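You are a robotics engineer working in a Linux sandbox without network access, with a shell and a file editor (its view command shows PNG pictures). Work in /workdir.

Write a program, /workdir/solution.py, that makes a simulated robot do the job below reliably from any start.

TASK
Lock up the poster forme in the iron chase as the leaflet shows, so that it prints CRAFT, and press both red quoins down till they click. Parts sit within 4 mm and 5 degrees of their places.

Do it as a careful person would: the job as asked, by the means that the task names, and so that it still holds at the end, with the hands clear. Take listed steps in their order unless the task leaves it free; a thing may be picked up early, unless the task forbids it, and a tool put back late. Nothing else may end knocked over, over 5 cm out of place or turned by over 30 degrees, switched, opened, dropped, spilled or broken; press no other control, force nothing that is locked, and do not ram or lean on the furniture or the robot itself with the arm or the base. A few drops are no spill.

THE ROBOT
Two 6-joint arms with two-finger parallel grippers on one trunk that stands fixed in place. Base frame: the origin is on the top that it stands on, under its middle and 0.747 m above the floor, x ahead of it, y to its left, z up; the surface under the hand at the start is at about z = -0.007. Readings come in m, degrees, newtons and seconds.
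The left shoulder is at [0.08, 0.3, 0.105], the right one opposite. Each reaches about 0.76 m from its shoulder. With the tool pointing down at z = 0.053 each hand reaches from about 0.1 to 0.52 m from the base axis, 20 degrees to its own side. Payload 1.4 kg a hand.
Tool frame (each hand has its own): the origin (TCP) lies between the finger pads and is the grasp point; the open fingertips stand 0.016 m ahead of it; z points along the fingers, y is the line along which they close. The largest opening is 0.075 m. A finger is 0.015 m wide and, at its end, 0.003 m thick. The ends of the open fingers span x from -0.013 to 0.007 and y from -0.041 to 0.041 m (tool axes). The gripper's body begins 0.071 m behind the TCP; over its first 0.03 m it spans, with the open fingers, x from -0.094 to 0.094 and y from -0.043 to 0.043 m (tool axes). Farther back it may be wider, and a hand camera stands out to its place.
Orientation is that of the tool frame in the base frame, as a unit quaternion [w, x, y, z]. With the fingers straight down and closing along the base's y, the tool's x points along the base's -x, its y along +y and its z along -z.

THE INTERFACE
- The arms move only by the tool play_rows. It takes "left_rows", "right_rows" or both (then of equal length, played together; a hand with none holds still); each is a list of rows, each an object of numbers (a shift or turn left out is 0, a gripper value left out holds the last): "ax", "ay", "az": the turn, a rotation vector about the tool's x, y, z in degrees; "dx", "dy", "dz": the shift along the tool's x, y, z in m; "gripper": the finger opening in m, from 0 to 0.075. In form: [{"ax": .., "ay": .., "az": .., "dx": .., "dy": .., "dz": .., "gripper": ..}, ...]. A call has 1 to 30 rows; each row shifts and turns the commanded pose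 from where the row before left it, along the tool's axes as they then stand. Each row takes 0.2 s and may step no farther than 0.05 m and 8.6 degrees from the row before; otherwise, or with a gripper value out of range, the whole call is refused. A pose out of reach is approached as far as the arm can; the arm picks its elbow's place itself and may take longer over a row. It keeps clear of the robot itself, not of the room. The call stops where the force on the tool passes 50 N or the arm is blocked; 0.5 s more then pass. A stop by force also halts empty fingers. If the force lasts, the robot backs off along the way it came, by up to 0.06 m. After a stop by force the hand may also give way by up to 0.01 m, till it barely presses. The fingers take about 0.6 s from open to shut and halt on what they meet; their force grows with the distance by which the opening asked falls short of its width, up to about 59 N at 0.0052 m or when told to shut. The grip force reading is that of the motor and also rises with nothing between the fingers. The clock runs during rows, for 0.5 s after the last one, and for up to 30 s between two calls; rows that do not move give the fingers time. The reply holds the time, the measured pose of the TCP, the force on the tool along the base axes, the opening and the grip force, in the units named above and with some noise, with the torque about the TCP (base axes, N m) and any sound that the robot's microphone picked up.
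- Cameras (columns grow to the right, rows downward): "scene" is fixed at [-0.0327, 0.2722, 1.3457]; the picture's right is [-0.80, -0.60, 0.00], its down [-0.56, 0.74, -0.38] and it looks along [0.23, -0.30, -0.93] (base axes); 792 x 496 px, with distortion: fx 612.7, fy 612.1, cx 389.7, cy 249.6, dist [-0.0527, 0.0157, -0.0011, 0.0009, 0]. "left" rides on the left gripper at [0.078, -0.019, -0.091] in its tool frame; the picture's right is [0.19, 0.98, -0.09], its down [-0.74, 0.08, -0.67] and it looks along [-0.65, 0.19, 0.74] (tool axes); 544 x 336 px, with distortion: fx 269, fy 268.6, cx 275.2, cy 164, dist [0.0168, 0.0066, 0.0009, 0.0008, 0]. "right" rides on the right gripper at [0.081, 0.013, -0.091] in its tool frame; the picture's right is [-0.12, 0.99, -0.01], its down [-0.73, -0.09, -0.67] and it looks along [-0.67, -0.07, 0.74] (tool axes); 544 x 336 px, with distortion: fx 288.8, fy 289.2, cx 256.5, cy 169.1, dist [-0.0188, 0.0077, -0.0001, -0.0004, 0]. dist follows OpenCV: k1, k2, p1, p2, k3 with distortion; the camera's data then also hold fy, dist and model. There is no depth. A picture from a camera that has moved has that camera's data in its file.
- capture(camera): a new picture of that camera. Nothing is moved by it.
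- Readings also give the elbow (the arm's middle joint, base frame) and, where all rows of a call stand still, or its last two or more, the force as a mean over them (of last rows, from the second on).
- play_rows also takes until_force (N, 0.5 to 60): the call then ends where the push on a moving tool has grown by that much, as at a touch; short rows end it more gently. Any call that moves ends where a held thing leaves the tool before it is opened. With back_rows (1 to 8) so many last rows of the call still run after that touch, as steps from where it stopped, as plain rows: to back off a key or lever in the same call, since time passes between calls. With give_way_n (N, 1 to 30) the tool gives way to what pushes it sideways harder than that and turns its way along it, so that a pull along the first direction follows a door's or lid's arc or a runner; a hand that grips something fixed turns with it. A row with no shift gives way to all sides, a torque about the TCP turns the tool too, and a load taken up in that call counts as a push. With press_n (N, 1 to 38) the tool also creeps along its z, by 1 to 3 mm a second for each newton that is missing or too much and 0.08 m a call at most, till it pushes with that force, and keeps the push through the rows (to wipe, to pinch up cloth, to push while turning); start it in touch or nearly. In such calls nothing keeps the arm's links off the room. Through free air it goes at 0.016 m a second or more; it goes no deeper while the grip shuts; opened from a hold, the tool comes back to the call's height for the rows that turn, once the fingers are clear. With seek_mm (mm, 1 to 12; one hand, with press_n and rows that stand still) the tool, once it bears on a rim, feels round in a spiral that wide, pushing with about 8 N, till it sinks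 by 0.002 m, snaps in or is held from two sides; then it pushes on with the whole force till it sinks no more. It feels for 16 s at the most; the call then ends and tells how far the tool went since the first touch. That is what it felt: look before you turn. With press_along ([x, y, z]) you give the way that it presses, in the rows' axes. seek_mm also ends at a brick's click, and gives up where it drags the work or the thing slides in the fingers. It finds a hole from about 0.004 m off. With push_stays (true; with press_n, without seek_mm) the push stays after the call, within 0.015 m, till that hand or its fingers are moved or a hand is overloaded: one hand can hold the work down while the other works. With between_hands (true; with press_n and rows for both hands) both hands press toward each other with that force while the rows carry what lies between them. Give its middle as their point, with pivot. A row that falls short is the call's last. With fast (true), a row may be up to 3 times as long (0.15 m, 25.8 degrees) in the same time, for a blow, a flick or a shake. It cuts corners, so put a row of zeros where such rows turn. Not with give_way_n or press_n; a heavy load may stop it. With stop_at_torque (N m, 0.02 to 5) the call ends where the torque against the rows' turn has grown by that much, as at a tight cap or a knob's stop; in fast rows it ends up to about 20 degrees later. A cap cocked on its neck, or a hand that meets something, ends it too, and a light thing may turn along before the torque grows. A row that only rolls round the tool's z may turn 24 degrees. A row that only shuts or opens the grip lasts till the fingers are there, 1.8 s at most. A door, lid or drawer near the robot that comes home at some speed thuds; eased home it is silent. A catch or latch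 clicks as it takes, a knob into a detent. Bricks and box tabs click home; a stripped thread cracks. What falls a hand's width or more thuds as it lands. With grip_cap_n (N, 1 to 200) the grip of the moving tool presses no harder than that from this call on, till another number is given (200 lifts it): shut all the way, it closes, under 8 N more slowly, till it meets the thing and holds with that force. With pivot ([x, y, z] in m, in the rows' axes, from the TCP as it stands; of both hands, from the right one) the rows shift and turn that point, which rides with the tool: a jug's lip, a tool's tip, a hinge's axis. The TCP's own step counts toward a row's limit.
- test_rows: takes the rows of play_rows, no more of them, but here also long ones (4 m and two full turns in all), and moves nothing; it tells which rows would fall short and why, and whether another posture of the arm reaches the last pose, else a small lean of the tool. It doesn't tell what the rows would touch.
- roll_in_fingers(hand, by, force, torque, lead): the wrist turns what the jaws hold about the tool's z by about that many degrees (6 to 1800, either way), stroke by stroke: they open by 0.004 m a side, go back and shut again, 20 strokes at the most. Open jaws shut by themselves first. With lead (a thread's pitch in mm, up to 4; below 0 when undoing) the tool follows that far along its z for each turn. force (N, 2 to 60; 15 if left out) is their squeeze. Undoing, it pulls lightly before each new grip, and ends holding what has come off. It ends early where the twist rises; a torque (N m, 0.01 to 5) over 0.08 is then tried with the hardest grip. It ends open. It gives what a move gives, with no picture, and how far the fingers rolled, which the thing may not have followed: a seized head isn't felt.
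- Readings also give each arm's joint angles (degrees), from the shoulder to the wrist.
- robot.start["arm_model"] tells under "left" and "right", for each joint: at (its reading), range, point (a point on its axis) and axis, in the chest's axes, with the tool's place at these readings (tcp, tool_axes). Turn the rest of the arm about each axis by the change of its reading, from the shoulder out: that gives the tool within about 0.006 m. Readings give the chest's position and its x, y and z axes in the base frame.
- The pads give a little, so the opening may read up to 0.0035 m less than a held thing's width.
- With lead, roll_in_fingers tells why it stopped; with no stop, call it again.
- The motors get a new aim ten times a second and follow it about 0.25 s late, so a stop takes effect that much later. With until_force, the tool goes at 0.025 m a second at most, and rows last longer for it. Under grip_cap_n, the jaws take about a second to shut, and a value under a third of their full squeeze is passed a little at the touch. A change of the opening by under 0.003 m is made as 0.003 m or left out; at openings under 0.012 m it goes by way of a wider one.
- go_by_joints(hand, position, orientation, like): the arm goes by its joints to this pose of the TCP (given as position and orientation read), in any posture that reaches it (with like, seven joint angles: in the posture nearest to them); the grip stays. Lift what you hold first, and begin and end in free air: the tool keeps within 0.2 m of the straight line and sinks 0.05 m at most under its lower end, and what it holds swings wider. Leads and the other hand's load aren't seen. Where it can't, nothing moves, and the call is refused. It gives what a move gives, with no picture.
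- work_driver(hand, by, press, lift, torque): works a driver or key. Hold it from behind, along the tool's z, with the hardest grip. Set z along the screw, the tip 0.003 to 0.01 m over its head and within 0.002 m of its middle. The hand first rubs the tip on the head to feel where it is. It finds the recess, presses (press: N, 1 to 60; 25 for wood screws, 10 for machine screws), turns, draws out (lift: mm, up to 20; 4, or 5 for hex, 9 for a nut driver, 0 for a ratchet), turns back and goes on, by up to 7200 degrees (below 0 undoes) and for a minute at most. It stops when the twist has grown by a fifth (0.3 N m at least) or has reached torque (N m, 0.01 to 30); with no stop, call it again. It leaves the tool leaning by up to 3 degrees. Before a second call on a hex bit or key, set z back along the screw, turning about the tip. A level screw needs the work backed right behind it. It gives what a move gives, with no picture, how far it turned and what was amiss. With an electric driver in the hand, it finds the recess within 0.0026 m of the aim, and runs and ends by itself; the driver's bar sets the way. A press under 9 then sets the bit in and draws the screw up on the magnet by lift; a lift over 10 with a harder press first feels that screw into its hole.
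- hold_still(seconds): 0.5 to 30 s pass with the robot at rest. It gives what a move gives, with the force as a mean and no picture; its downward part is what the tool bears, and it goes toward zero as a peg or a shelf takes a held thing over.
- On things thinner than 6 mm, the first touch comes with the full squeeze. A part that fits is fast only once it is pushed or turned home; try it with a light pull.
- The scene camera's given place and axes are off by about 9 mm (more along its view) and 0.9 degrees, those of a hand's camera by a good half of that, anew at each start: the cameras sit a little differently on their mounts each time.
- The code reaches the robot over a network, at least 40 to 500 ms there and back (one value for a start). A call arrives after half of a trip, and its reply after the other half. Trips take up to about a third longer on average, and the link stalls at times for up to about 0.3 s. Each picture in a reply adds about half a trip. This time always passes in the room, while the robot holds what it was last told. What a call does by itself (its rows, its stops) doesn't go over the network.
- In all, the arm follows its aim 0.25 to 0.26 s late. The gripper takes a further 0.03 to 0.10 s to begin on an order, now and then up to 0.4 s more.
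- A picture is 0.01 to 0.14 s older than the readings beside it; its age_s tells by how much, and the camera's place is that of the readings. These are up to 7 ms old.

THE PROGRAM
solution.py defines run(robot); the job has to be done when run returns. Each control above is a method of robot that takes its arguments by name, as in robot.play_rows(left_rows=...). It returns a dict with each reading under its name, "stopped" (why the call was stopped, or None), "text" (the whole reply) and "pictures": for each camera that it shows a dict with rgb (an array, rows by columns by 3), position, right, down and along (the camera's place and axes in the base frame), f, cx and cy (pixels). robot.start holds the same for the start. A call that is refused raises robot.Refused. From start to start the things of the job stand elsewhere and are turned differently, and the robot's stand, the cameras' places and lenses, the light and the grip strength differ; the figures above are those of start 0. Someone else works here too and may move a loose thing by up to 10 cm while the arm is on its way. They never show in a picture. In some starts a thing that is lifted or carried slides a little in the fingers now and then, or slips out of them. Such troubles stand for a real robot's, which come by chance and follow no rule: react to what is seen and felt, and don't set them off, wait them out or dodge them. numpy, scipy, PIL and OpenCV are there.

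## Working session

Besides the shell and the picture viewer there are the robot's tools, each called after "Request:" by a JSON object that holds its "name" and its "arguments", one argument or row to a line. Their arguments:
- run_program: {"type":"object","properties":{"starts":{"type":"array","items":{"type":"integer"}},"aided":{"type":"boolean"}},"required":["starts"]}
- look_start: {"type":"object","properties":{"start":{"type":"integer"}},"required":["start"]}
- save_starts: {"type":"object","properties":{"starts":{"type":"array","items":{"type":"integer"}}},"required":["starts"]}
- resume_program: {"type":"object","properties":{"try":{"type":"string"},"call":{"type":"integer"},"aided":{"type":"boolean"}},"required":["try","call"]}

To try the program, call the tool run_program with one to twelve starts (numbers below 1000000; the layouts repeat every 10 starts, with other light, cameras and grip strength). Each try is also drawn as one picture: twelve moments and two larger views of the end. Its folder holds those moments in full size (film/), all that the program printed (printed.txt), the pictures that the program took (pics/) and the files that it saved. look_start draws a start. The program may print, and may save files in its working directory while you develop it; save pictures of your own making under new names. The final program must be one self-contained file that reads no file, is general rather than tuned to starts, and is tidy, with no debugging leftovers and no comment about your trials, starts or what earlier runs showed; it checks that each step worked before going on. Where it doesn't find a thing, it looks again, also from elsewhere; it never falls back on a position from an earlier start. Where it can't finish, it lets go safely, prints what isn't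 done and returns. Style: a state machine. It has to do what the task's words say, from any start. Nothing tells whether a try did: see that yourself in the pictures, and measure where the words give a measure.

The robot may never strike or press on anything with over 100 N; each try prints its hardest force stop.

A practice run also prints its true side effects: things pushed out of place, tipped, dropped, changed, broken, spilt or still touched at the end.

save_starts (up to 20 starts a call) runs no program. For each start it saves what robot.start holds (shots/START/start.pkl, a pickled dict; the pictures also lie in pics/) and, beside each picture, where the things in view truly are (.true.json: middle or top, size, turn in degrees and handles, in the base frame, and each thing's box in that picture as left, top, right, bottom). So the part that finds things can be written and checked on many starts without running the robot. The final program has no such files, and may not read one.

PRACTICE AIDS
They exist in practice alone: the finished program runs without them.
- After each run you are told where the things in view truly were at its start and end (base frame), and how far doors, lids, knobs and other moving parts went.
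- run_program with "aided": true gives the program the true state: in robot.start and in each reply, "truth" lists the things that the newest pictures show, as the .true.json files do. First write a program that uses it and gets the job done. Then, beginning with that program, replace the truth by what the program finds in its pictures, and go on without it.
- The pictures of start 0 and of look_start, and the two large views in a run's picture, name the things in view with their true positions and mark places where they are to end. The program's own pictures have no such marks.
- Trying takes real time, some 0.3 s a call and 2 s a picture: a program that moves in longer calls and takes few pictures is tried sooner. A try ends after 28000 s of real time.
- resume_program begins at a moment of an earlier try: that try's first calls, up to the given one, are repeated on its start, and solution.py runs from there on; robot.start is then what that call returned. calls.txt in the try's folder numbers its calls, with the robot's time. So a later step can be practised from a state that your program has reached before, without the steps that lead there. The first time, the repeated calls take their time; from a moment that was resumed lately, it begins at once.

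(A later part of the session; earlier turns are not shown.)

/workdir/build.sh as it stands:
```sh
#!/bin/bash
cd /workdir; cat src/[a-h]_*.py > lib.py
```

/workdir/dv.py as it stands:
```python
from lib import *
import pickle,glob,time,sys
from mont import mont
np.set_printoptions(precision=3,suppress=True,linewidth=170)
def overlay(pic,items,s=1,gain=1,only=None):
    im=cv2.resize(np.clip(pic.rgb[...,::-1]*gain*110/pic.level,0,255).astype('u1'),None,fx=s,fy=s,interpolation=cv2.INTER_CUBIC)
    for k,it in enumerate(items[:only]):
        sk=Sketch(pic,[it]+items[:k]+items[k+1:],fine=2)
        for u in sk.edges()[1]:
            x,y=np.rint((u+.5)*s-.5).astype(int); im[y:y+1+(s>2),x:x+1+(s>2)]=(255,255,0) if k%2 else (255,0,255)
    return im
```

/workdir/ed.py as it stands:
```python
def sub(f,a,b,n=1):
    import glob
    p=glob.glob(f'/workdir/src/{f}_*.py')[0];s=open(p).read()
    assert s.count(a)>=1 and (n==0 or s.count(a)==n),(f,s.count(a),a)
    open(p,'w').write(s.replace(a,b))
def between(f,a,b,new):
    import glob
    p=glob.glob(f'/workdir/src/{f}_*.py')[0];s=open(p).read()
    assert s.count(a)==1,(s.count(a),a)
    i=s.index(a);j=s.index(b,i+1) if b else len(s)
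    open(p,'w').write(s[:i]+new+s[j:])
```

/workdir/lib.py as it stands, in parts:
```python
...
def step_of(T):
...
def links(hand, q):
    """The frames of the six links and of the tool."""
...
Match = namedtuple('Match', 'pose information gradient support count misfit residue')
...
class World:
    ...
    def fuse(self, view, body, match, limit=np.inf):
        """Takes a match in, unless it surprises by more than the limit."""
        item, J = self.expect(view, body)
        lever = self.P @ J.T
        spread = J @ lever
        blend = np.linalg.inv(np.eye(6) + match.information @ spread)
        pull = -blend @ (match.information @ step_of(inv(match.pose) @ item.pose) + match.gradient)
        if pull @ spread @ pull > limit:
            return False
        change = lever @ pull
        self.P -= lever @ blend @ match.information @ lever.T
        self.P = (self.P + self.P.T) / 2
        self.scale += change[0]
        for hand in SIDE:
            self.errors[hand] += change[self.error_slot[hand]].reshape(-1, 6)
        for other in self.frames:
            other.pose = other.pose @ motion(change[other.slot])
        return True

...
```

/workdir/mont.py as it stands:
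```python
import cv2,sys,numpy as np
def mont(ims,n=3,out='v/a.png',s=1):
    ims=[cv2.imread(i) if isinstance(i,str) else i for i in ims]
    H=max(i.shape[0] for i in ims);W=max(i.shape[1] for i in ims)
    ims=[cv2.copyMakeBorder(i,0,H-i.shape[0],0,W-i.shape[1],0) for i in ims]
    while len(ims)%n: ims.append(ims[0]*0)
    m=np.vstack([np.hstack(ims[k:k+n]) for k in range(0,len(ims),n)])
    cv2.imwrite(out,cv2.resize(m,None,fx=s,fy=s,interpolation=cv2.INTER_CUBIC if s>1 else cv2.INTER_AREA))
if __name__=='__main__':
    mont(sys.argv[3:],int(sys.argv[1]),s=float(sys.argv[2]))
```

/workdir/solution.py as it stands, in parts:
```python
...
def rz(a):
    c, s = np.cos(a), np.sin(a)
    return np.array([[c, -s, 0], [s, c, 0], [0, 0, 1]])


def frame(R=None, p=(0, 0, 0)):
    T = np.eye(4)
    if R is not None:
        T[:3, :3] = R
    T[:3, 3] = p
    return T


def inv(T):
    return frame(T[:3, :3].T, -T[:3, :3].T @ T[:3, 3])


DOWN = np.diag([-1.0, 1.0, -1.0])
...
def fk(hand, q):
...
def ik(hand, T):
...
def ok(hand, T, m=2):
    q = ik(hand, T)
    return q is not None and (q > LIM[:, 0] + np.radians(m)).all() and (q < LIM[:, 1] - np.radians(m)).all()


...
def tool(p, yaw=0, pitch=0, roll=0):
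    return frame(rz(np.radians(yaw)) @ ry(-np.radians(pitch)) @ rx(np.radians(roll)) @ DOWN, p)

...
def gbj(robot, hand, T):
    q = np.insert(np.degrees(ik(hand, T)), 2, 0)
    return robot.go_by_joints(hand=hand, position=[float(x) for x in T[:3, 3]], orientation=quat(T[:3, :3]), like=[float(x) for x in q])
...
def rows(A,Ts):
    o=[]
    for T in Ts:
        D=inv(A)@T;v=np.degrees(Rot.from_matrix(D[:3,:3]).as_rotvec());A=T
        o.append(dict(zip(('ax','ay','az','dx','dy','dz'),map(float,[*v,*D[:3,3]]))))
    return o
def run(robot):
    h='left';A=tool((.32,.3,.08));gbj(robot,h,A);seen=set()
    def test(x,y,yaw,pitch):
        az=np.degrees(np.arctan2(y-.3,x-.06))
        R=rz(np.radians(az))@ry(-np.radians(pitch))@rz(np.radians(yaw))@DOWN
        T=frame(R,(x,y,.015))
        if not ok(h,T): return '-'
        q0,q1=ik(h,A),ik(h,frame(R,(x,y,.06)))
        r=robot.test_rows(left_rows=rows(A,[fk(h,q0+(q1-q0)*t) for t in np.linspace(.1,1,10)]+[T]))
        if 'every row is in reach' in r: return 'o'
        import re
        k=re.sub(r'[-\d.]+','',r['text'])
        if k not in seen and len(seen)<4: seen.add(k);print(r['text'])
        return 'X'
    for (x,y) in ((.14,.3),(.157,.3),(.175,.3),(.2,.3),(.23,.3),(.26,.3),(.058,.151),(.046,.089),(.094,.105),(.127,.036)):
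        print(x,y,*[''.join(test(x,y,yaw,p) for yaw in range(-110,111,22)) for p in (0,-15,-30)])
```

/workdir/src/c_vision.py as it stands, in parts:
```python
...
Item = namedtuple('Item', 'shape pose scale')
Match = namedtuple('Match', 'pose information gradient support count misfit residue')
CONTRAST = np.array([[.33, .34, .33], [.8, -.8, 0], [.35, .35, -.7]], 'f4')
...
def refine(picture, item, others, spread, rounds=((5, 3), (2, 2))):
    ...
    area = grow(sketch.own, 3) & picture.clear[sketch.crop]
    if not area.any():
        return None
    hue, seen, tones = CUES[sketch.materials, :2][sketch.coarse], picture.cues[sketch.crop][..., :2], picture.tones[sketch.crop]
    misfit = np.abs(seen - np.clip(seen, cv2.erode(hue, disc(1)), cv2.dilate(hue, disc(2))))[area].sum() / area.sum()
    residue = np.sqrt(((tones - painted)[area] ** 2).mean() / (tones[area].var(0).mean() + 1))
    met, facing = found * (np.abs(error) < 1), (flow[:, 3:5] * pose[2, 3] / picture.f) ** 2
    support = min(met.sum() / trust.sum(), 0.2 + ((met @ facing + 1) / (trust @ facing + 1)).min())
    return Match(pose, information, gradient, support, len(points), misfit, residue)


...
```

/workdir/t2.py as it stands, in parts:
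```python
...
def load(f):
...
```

Request:
{"name": "run_program", "arguments": {
  "starts": [0],
  "aided": true
}}

```text
start 0: the program ran to its end; ended at 179 s after 331 calls; force stops 0; side effects: none; picture: runs/011_start0/film.png
truly, at the start (base frame, m): iron chase middle [0.3, -0.091, 0.001], turned -86.0 degrees; wooden t letter middle [0.451, 0.082, 0.005], turned 70.0 degrees; wooden f letter middle [0.058, 0.151, 0.005], turned 25.0 degrees; wooden a letter middle [0.255, 0.108, 0.005], turned -56.0 degrees; wooden r letter middle [0.424, -0.132, 0.005], turned -162.0 degrees; wooden c letter middle [0.31, 0.162, 0.005], turned 84.0 degrees; wooden arrow block middle [0.269, -0.256, 0.005], turned -7.0 degrees; long furniture strip middle [0.136, -0.465, 0.001], turned -53.0 degrees; long furniture strip middle [0.289, -0.348, 0.001], turned 4.0 degrees; short furniture strip middle [0.426, -0.423, 0.001], turned -120.0 degrees; long wedge quoin middle [0.153, -0.009, 0.004], turned 70.0 degrees; short wedge quoin middle [0.153, 0.115, 0.004], turned -31.0 degrees; wooden k letter middle [0.387, 0.303, 0.005], turned -68.0 degrees; wooden e letter middle [0.36, 0.231, 0.006], turned -111.0 degrees; cardboard core middle [0.327, -0.574, 0.126], turned 11.0 degrees; tub middle [0.644, -0.452, 0.057], turned -110.0 degrees
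truly, at the end (base frame, m): iron chase middle [0.3, -0.091, 0.001], turned -86.0 degrees; wooden t letter middle [0.451, 0.082, 0.005], turned 70.0 degrees; wooden f letter middle [0.058, 0.151, 0.005], turned 25.0 degrees; wooden a letter middle [0.255, 0.108, 0.005], turned -56.0 degrees; wooden r letter middle [0.424, -0.132, 0.005], turned -162.0 degrees; wooden c letter middle [0.31, 0.162, 0.005], turned 84.0 degrees; wooden arrow block middle [0.269, -0.256, 0.005], turned -7.0 degrees; long furniture strip middle [0.136, -0.465, 0.001], turned -53.0 degrees; long furniture strip middle [0.289, -0.348, 0.001], turned 4.0 degrees; short furniture strip middle [0.426, -0.423, 0.001], turned -120.0 degrees; long wedge quoin middle [0.153, -0.009, 0.004], turned 70.0 degrees; short wedge quoin middle [0.153, 0.115, 0.004], turned -31.0 degrees; wooden k letter middle [0.387, 0.303, 0.005], turned -68.0 degrees; wooden e letter middle [0.36, 0.231, 0.006], turned -111.0 degrees; cardboard core middle [0.327, -0.574, 0.126], turned 11.0 degrees; tub middle [0.644, -0.452, 0.057], turned -110.0 degrees
left hand would fall short: row 8, 9, 10, 11 (row 8: the arm would meet the robot's body; short by 0.017 m and 12.0 degrees; no clear posture reaches the last pose from here)
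left hand would fall short: row 9, 10, 11 (row 9: the arm would meet the robot's body; short by 0.016 m and 6.0 degrees; no clear posture reaches the last pose from here)
left hand would fall short: row 8, 9, 10, 11 (row 8: the arm would meet the robot's body; short by 0.013 m and 3.0 degrees; no clear posture reaches the last pose from here; it does with the tool turned by [-1.0, 30.0, 0.0] degrees about the base axes)
left hand would fall short: row 11 (row 11: the arm would meet the robot's body; short by 0.045 m and 0.0 degrees; no clear posture reaches the last pose from here; it does with the tool turned by [12.0, 28.0, 0.0] degrees about the base axes)
0.14 0.3 XXXXXXXXXXX XXXXXXXXXXX XXXXXXooXXX
0.157 0.3 XXXXXXXoXXX XXXoXXooXXX XXooXXoooXX
0.175 0.3 XXXXXXXoXXX XoooXXooooX ooooooooooo
0.2 0.3 XoooXXooooX ooooooooooo ooooooooooo
0.23 0.3 ooooooooooo ooooooooooo ooooooooooo
0.26 0.3 ooooooooooo ooooooooooo ooooooooooo
0.058 0.151 XXXoXXooXXX XXXXoXXoXXX XXXXXXXoXXX
0.046 0.089 XXXXXXXXXXo XXXXXXXXXXX XXXXXXXXXXX
0.094 0.105 oXooXoooooo oXXoXXooooo XXXXXXoooXX
0.127 0.036 XoXXooooooo ooXoooooooo XXXXXXXXXXX
```

```bash
cd /workdir && export OMP_NUM_THREADS=1 OPENBLAS_NUM_THREADS=1 && python3 - <<'E'
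from ed import *
sub('c',"'pose information gradient support","'pose scale information gradient support")
sub('c',"return Match(pose, information","return Match(pose, item.scale, information")
sub('d',"""        pull = -blend @ (match.information @ step_of(inv(match.pose) @ item.pose) + match.gradient)
""","""        expected = frame(item.pose[:3, :3], item.pose[:3, 3] * match.scale / item.scale)
        pull = -blend @ (match.information @ step_of(inv(match.pose) @ expected) + match.gradient)
""")
E
./build.sh; (timeout 560 python3 t2.py 2 20 21 23 24 > v/o1.txt 2>&1 &  timeout 560 python3 t2.py 5 26 27 28 29 > v/o2.txt 2>&1; wait); cat v/o1.txt v/o2.txt
python3 - <<'E'
s=open('solution.py').read()
s=s[:s.index('def run(')]+'''def run(robot):
    h='left';A=tool((.30,.2,.06));gbj(robot,h,A);rng=np.random.default_rng(int(robot.start['pictures']['left']['f']*10));out=[]
    while len(out)<500:
        if len(out)%2: az=rng.uniform(-100,100);r=rng.uniform(.08,.2);x,y=.06+r*np.cos(np.radians(az)),.3+r*np.sin(np.radians(az))
        else: x,y=rng.uniform(.02,.2),rng.uniform(-.06,.18)
        az=np.degrees(np.arctan2(y-.3,x-.06));tl=rng.uniform(0,30)*(rng.random()>.3);d=rng.uniform(0,6.28)
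        R=Rot.from_rotvec(np.radians(tl)*np.array([np.cos(d),np.sin(d),0])).as_matrix()@rz(np.radians(az+rng.uniform(-115,115)))@DOWN
        T=frame(R,(x,y,rng.uniform(.01,.07)))
        if not ok(h,T): continue
        q0,q1=ik(h,A),ik(h,T)
        r=robot.test_rows(left_rows=rows(A,[fk(h,q0+(q1-q0)*t) for t in np.linspace(.1,1,10)]))
        out.append((q1,r['text']))
    pickle.dump(out,open('log.pkl','wb'));print({k:v for k,v in r.items()})
'''
open('solution.py','w').write(s)
E
```

```text
start2/l True 28 s 0.965 sim scale 1.0032 rot -0.9 res 0.6 true s 0.970 missing ['E'] []
start20/ True 29 s 0.958 sim scale 1.0057 rot -1.9 res 0.7 true s 0.965 missing [] []
start21/ True 27 s 0.972 sim scale 0.9969 rot 1.1 res 0.9 true s 0.970 missing [] []
start23/ True 31 s 0.946 sim scale 1.0049 rot -0.8 res 0.7 true s 0.953 missing ['E'] []
start24/ True 23 s 0.939 sim scale 1.0058 rot -2.5 res 0.8 true s 0.946 missing ['K'] []
start26/ True 25 s 0.971 sim scale 1.0078 rot -1.0 res 0.6 true s 0.980 missing ['long quoin'] []
start27/ True 26 s 0.952 sim scale 1.0044 rot -0.4 res 0.8 true s 0.958 missing ['K'] []
start28/ True 26 s 0.997 sim scale 1.0071 rot -0.2 res 0.7 true s 1.005 missing ['K'] []
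start29/ True 28 s 0.919 sim scale 1.0054 rot 0.6 res 0.7 true s 0.928 missing [] []
start5/l True 21 s 1.040 sim scale 1.0051 rot -1.7 res 0.9 true s 1.047 missing [] []
```

Request:
{"name": "run_program", "arguments": {
  "starts": [1,8],
  "aided": true
}}

```text
start 1: the program ran to its end; ended at 95 s after 501 calls; force stops 0; side effects: none; picture: runs/012_start1/film.png
truly, at the start (base frame, m): iron chase middle [0.287, -0.169, -0.002], turned -89.0 degrees; wooden t letter middle [0.243, 0.064, 0.001], turned 113.0 degrees; wooden f letter middle [0.094, -0.105, 0.001], turned -145.0 degrees; wooden a letter middle [0.126, 0.041, 0.001], turned 82.0 degrees; wooden r letter middle [0.116, 0.17, 0.001], turned 23.0 degrees; wooden c letter middle [0.379, 0.021, 0.001], turned 177.0 degrees; wooden arrow block middle [0.327, -0.317, 0.001], turned 179.0 degrees; long furniture strip middle [0.127, -0.58, -0.002], turned 19.0 degrees; long furniture strip middle [0.285, -0.407, -0.002], turned 7.0 degrees; short furniture strip middle [0.318, -0.476, -0.002], turned 0.0 degrees; long wedge quoin middle [0.169, -0.364, 0.001], turned 82.0 degrees; short wedge quoin middle [0.046, 0.089, 0.001], turned 31.0 degrees; wooden k letter middle [0.413, 0.161, 0.001], turned -120.0 degrees; poster forme leaflet middle [0.576, -0.119, 0.123], turned -86.0 degrees; developer tank middle [0.352, -0.71, 0.055], turned -4.0 degrees
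truly, at the end (base frame, m): iron chase middle [0.287, -0.169, -0.002], turned -89.0 degrees; wooden f letter middle [0.094, -0.105, 0.001], turned -145.0 degrees; wooden a letter middle [0.126, 0.041, 0.001], turned 82.0 degrees; wooden r letter middle [0.116, 0.17, 0.001], turned 23.0 degrees; wooden arrow block middle [0.327, -0.317, 0.001], turned 179.0 degrees; long furniture strip middle [0.127, -0.58, -0.002], turned 19.0 degrees; long furniture strip middle [0.285, -0.407, -0.002], turned 7.0 degrees; short furniture strip middle [0.318, -0.476, -0.002], turned 0.0 degrees; long wedge quoin middle [0.169, -0.364, 0.001], turned 82.0 degrees; short wedge quoin middle [0.046, 0.089, 0.001], turned 31.0 degrees; wooden k letter middle [0.413, 0.161, 0.001], turned -120.0 degrees; poster forme leaflet middle [0.576, -0.119, 0.123], turned -86.0 degrees; developer tank middle [0.352, -0.71, 0.055], turned -4.0 degrees
degrees; no clear posture reaches the last pose from here)", 'left hand would fall short': "row 8, 9, 10 (row 8: the arm would meet the robot's body; short by 0.021 m and 5.0 degrees; no clear posture reaches the last pose from here)", 'truth': [{'name': 'iron chase', 'centre': [0.287, -0.169, -0.002], 'size': [0.229, 0.163, 0.016], 'yaw': -89.0, 'tilt': 0, 'foot_top_z': [-0.01, 0.006]}, {'name': 'wooden t letter', 'centre': [0.243, 0.064, 0.001], 'size': [0.028, 0.049, 0.023], 'yaw': 113.0, 'tilt': 0, 'foot_top_z': [-0.01, 0.013]}, {'name': 'wooden f letter', 'centre': [0.094, -0.105, 0.001], 'size': [0.027, 0.049, 0.023], 'yaw': -145.0, 'tilt': 0, 'foot_top_z': [-0.01, 0.013]}, {'name': 'wooden a letter', 'centre': [0.126, 0.041, 0.001], 'size': [0.037, 0.049, 0.023], 'yaw': 82.0, 'tilt': 0, 'foot_top_z': [-0.01, 0.013]}, {'name': 'wooden r letter',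 'centre': [0.116, 0.17, 0.001], 'size': [0.034, 0.049, 0.023], 'yaw': 23.0, 'tilt': 0, 'foot_top_z': [-0.01, 0.013]}, {'name': 'wooden c letter', 'centre': [0.379, 0.021, 0.001], 'size': [0.03, 0.049, 0.023], 'yaw': 177.0, 'tilt': 0, 'foot_top_z': [-0.01, 0.013]}, {'name': 'wooden arrow block', 'centre': [0.327, -0.317, 0.001], 'size': [0.157, 0.025, 0.023], 'yaw': 179.0, 'tilt': 0, 'foot_top_z': [-0.01, 0.013]}, {'name': 'long furniture strip', 'centre': [0.127, -0.58, -0.002], 'size': [0.157, 0.017, 0.016], 'yaw': 19.0, 'tilt': 0, 'foot_top_z': [-0.01, 0.006]}, {'name': 'long furniture strip', 'centre': [0.285, -0.407, -0.002], 'size': [0.157, 0.017, 0.016], 'yaw': 7.0, 'tilt': 0, 'foot_top_z': [-0.01, 0.006]}, {'name': 'short furniture strip', 'centre': [0.318, -0.476, -0.002], 'size': [0.107, 0.017, 0.016], 'yaw': 0.0, 'tilt': 0, 'foot_top_z': [-0.01, 0.006]}, {'name': 'long wedge quoin', 'centre': [0.169, -0.364, 0.001], 'size': [0.097, 0.019, 0.021], 'yaw': 82.0, 'tilt': 0, 'foot_top_z': [-0.01, 0.011]}, {'name': 'short wedge quoin', 'centre': [0.046, 0.089, 0.001], 'size': [0.019, 0.054, 0.021], 'yaw': 31.0, 'tilt': 0, 'foot_top_z': [-0.01, 0.011]}, {'name': 'wooden k letter', 'centre': [0.413, 0.161, 0.001], 'size': [0.038, 0.053, 0.022], 'yaw': -120.0, 'tilt': 0, 'foot_top_z': [-0.01, 0.012]}, {'name': 'poster forme leaflet', 'centre': [0.576, -0.119, 0.123], 'size': [0.42, 0.193, 0.265], 'yaw': -86.0, 'tilt': 0, 'foot_top_z': [-0.01, 0.255]}, {'name': 'developer tank', 'centre': [0.352, -0.71, 0.055], 'size': [0.12, 0.12, 0.13], 'yaw': -4.0, 'tilt': 0, 'foot_top_z': [-0.01, 0.12]}], 'pictures': {}}

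start 8: the program ran to its end; ended at 43 s after 501 calls; force stops 0; side effects: none; picture: runs/012_start8/film.png
truly, at the start (base frame, m): 
truly, at the end (base frame, m): 
{'stopped': None, 'text': 'every row is in reach', 'every row is in reach': '', 'truth': [], 'pictures': {}}
```

```bash
cd /workdir && export OMP_NUM_THREADS=1 OPENBLAS_NUM_THREADS=1 && cat > t7.py <<'E'
from dv import *
import re,collections
from scipy.optimize import minimize
D=[]
for n in (1,8):
    for q,t in pickle.load(open(f'runs/012_start{n}/log.pkl','rb')):
        bad='short' in t and '10' in t.split('(')[0]
        D.append((n,q,bad,t,links('left',q)))
print(collections.Counter((d[0],d[2],re.sub(r'[-\d.]+','',(d[3].split(': ')[-1]))[:90]) for d in D))
L=np.array([d[4] for d in D]);bad=np.array([d[2] for d in D]);N=np.array([d[0] for d in D])
ims=[]
for n in (1,8):
  for P in (L[:,6]@[0,0,0,1],L[:,6]@[.08,-.02,-.1,1],L[:,6]@[-.044,0,-.09,1],L[:,5]@[0,0,0,1]):
    im=np.full((440,440,3),255,'u1');f=lambda p:(int(300-p[1]*700),int(300-p[0]*900*7/9))
    cv2.circle(im,f((0,0)),38,0);cv2.circle(im,f((.06,.3)),30,0)
    for p,b in zip(P[N==n],bad[N==n]): cv2.circle(im,f(p),2,(0,0,255) if b else (0,150,0),-1)
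    ims.append(im)
mont(ims,4)
mont([f'shots/{k}/pics/000_scene.png' for k in (1,8)],2,'v/b.png')
E
python3 t7.py
```

```text
Counter({(8, False, 'every row is in reach'): 293, (1, False, 'every row is in reach'): 282, (1, True, "the arm would meet the robot's body; short by  m and  degrees; no clear posture reaches th"): 215, (8, True, "the arm would meet the robot's body; short by  m and  degrees; no clear posture reaches th"): 205, (1, True, "the arm would meet the robot's body; short by  m and  degrees; another posture of the arm "): 3, (8, True, "the arm would meet the robot's body; short by  m and  degrees; another posture of the arm "): 2})
```

View /workdir/v/a.png

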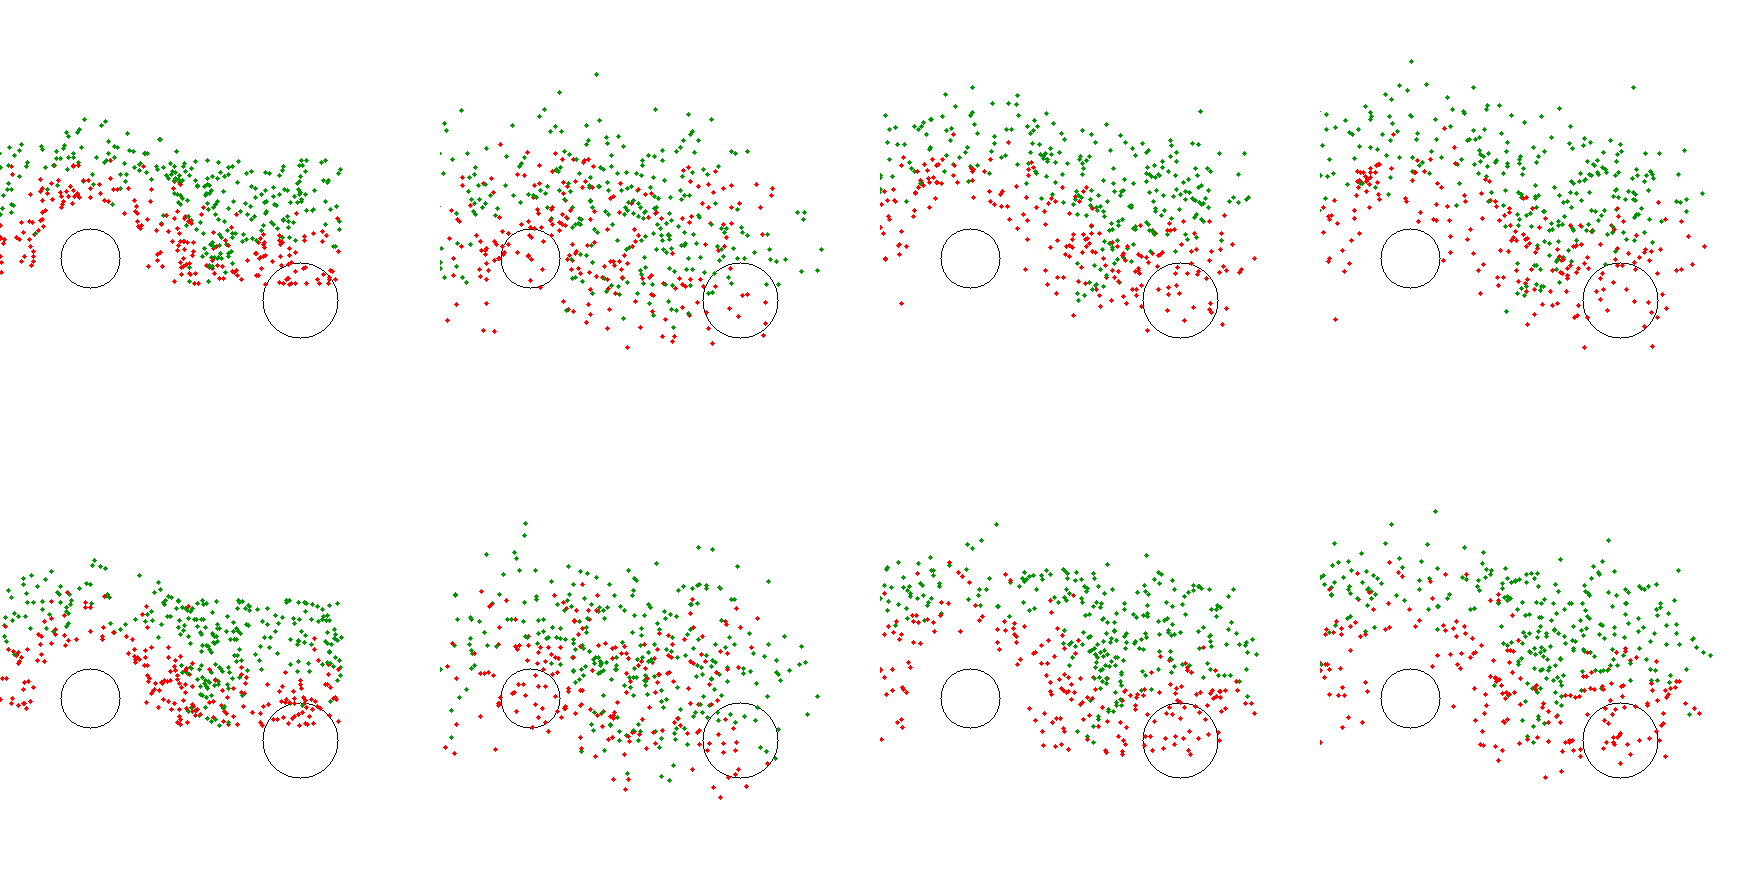

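View /workdir/v/b.png

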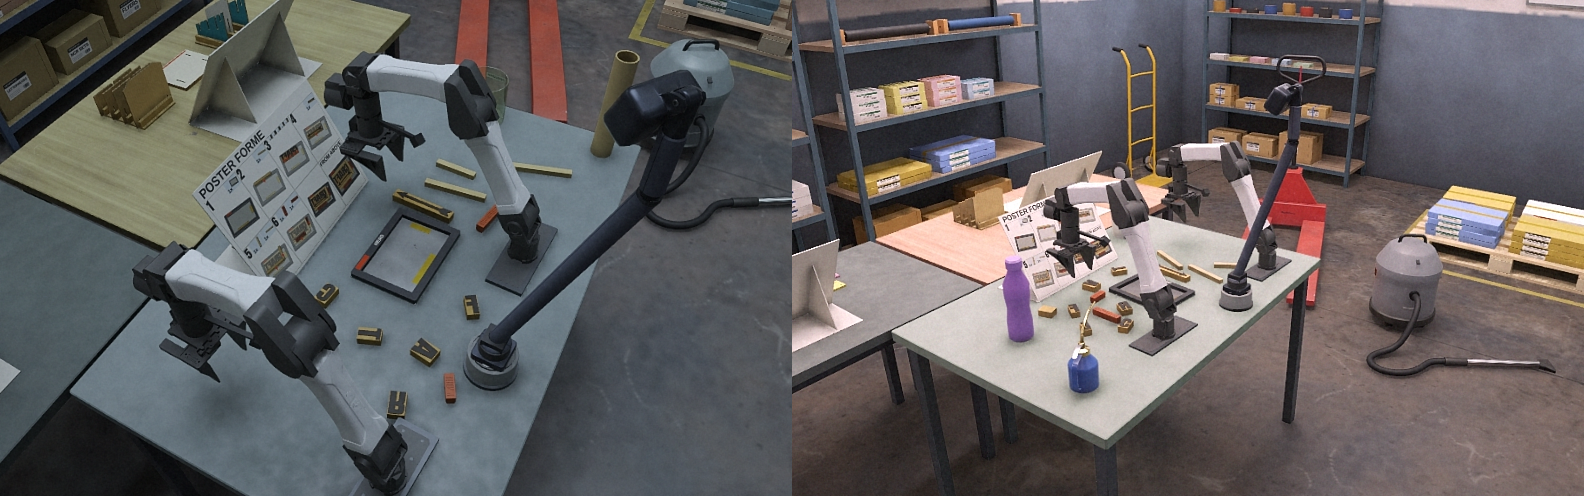

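```bash
cd /workdir && export OMP_NUM_THREADS=1 OPENBLAS_NUM_THREADS=1 && sed -i '/^ims=\[\]/,$d; /^print(coll/d' t7.py && cat >> t7.py <<'E'
def seg(P,A,B):
    d=B-A;t=np.clip(((P-A)*d).sum(-1)/(d*d).sum(-1),0,1);return np.linalg.norm(P-A-t[...,None]*d,axis=-1)
S0=np.array([[6,-5,35,-5,12],[6,-30,40,-50,25],[6,-44,0,-85,50],[6,30,0,-85,20],[6,-44,0,-150,35],[3,40,0,-74,35],[3,0,0,0,35]],float)
O0=np.array([45,110,35,30,55,50,0,0,35.])
def dist(x):
    S=x[:28].reshape(7,4)/1000;o=x[28:]/1000;out=[]
    for k,s in zip(S0[:,0].astype(int),S):
        for sg in (1,-1):
            P=(L[:,k]@[s[0],sg*s[1],s[2],1])[:,:3]
            out.append([seg(P,np.array([.06,.3,0]),np.array([.06,.3,o[1]]))-o[0]-s[3],seg(P,L[:,1,:3,3],L[:,2,:3,3])-o[2]-s[3],
               seg(P,np.array([o[6],0,0]),np.array([o[7],0,.4]))-o[3]-s[3],seg(P,np.zeros(3),np.array([0,0,o[5]]))-o[4]-s[3],np.linalg.norm(P-L[:,1,:3,3],axis=1)-o[8]-s[3]])
    return np.array(out)*1000
x0=np.r_[S0[:,1:].ravel(),O0]
def loss(x,w):
    d=dist(x).reshape(-1,len(bad));m=-np.log(np.exp(-d/1.).sum(0))
    return np.minimum(np.logaddexp(0,np.where(bad,m,-m)/w),5).sum()+(((x-x0)/12)**2).sum()/2
x=x0
for w in (6,2.5): x=minimize(loss,x,args=(w,),method='L-BFGS-B',options=dict(maxiter=50,eps=1e-3)).x
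d=dist(x);m=d.min((0,1));print(x[:28].reshape(7,4).round(),x[28:].round(),((m<0)!=bad).mean(),np.sort(m[bad])[-12:],np.sort(m[~bad])[:12])
print(collections.Counter((k//10,k%5) for k in d.reshape(-1,len(bad)).argmin(0)[bad].tolist()))
E
time python3 t7.py
```

```text
[[   2.   34.    3.   20.]
 [  -2.   60.  -51.   18.]
 [ -62.   27.  -48.   41.]
 [  54.   10. -103.   30.]
 [ -45.   -0. -151.   31.]
 [  50.   11.  -48.   37.]
 [  -0.   -0.    0.   35.]] [ 45. 110.  51.  24.  45.  32.  -9. -17.  35.] 0.096 [ 9.74   9.839 10.474 13.119 14.181 16.284 17.1   17.421 17.697 18.849 28.502 28.741] [-37.79  -34.867 -34.347 -33.463 -30.166 -28.623 -25.592 -24.882 -23.2   -22.295 -22.216 -19.723]
Counter({(3, 1): 124, (1, 1): 111, (0, 3): 37, (2, 2): 33, (2, 3): 33, (5, 2): 30, (2, 1): 15, (3, 2): 14, (1, 0): 10, (1, 3): 7, (6, 2): 7, (1, 2): 2, (0, 2): 1, (3, 0): 1})
real	0m23.709s
user	0m22.226s
sys	0m1.472s
```

```bash
cd /workdir && export OMP_NUM_THREADS=1 OPENBLAS_NUM_THREADS=1 && sed -i '/^S0=/,$d' t7.py && cat >> t7.py <<'E'
S0=np.array([[6,-3,38,5,10],[6,-5,50,-50,15],[6,-55,50,-50,15],[6,-70,20,-80,25],[6,-10,20,-80,25],[6,-44,0,-130,35],[3,50,0,-60,35],[3,0,0,0,35],[6,75,-15,-105,22],[6,35,-10,-110,15]],float)
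O0=np.array([40,80,35,25,50,40,-5,-15,40.,0,0,35]);n=len(S0)
def dist(x):
    S=x[:4*n].reshape(n,4)/1000;o=x[4*n:]/1000
    K=np.r_[S0[:,0],S0[:8,0]].astype(int);S=np.r_[S,S[:8]*(1,-1,1,1)]
    P=np.einsum('nkij,kj->kni',L[:,K,:3],np.c_[S[:,:3],np.ones(len(S))])
    a=L[:,1,:3]@[o[9],0,0,1];b=L[:,1,:3]@[o[10],0,.264,1]
    return (np.stack([seg(P,np.array([.06,.3,0]),np.array([.06,.3,o[1]]))-o[0],seg(P,a,b)-o[2],seg(P,np.array([o[6],0,0]),np.array([o[7],0,.4]))-o[3],seg(P,np.zeros(3),np.array([0,0,o[5]]))-o[4],seg(P,L[:,1,:3]@[0,o[11],0,1],L[:,1,:3]@[0,-o[11],0,1])-o[8]],1)-S[:,3,None,None])*1000
x0=np.r_[S0[:,1:].ravel(),O0]
def loss(x,w):
    d=dist(x).reshape(-1,len(bad));m=-np.log(np.exp(-d/1.).sum(0))
    return np.logaddexp(0,np.where(bad,m,-m)/w).sum()+(((x-x0)/10)**2).sum()/2
x=x0
for w in (5,2.5): x=minimize(loss,x,args=(w,),method='L-BFGS-B',options=dict(maxiter=60,eps=1e-3)).x
d=dist(x);m=d.min((0,1));print(x[:4*n].reshape(n,4).round().tolist(),x[4*n:].round(),((m<0)!=bad).mean(),np.sort(m[bad])[-12:],np.sort(m[~bad])[:12])
print(collections.Counter((k//5%n,k%5) for k in d.reshape(-1,len(bad)).argmin(0)[bad].tolist()))
print(collections.Counter((k//5%n,k%5) for k in d.reshape(-1,len(bad)).argmin(0)[~bad&(m<0)].tolist()))
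E
time python3 t7.py
```

```text
[[-0.0, 42.0, 12.0, 13.0], [-3.0, 59.0, -61.0, 16.0], [-76.0, 46.0, -42.0, 26.0], [-70.0, 20.0, -80.0, 25.0], [-14.0, 20.0, -82.0, 21.0], [-46.0, -0.0, -129.0, 27.0], [52.0, -0.0, -50.0, 35.0], [0.0, -0.0, 0.0, 35.0], [69.0, -22.0, -117.0, 19.0], [36.0, -3.0, -128.0, 18.0]] [ 45.  80.  42.  26.  44.  32. -11. -37.  36.  19.  10.  35.] 0.063 [ 8.669  9.774 10.    10.431 12.018 12.971 13.925 16.355 17.412 23.604 31.441 32.738] [-11.079 -10.008  -9.968  -7.32   -6.485  -6.479  -5.703  -4.784  -4.745  -4.588  -4.339  -4.285]
Counter({(1, 1): 101, (8, 1): 85, (0, 3): 40, (2, 3): 30, (2, 2): 27, (1, 4): 27, (6, 2): 21, (8, 4): 16, (3, 2): 11, (8, 2): 11, (1, 0): 10, (9, 1): 10, (1, 2): 7, (7, 2): 6, (2, 1): 6, (4, 1): 4, (1, 3): 3, (9, 4): 3, (4, 2): 2, (2, 4): 2, (9, 2): 2, (5, 2): 1})
Counter({(1, 1): 17, (2, 3): 4, (9, 1): 2, (2, 1): 2, (8, 1): 2, (6, 2): 1, (1, 4): 1, (0, 3): 1, (1, 3): 1, (8, 2): 1})
real	0m33.738s
user	0m33.706s
sys	0m0.024s
```

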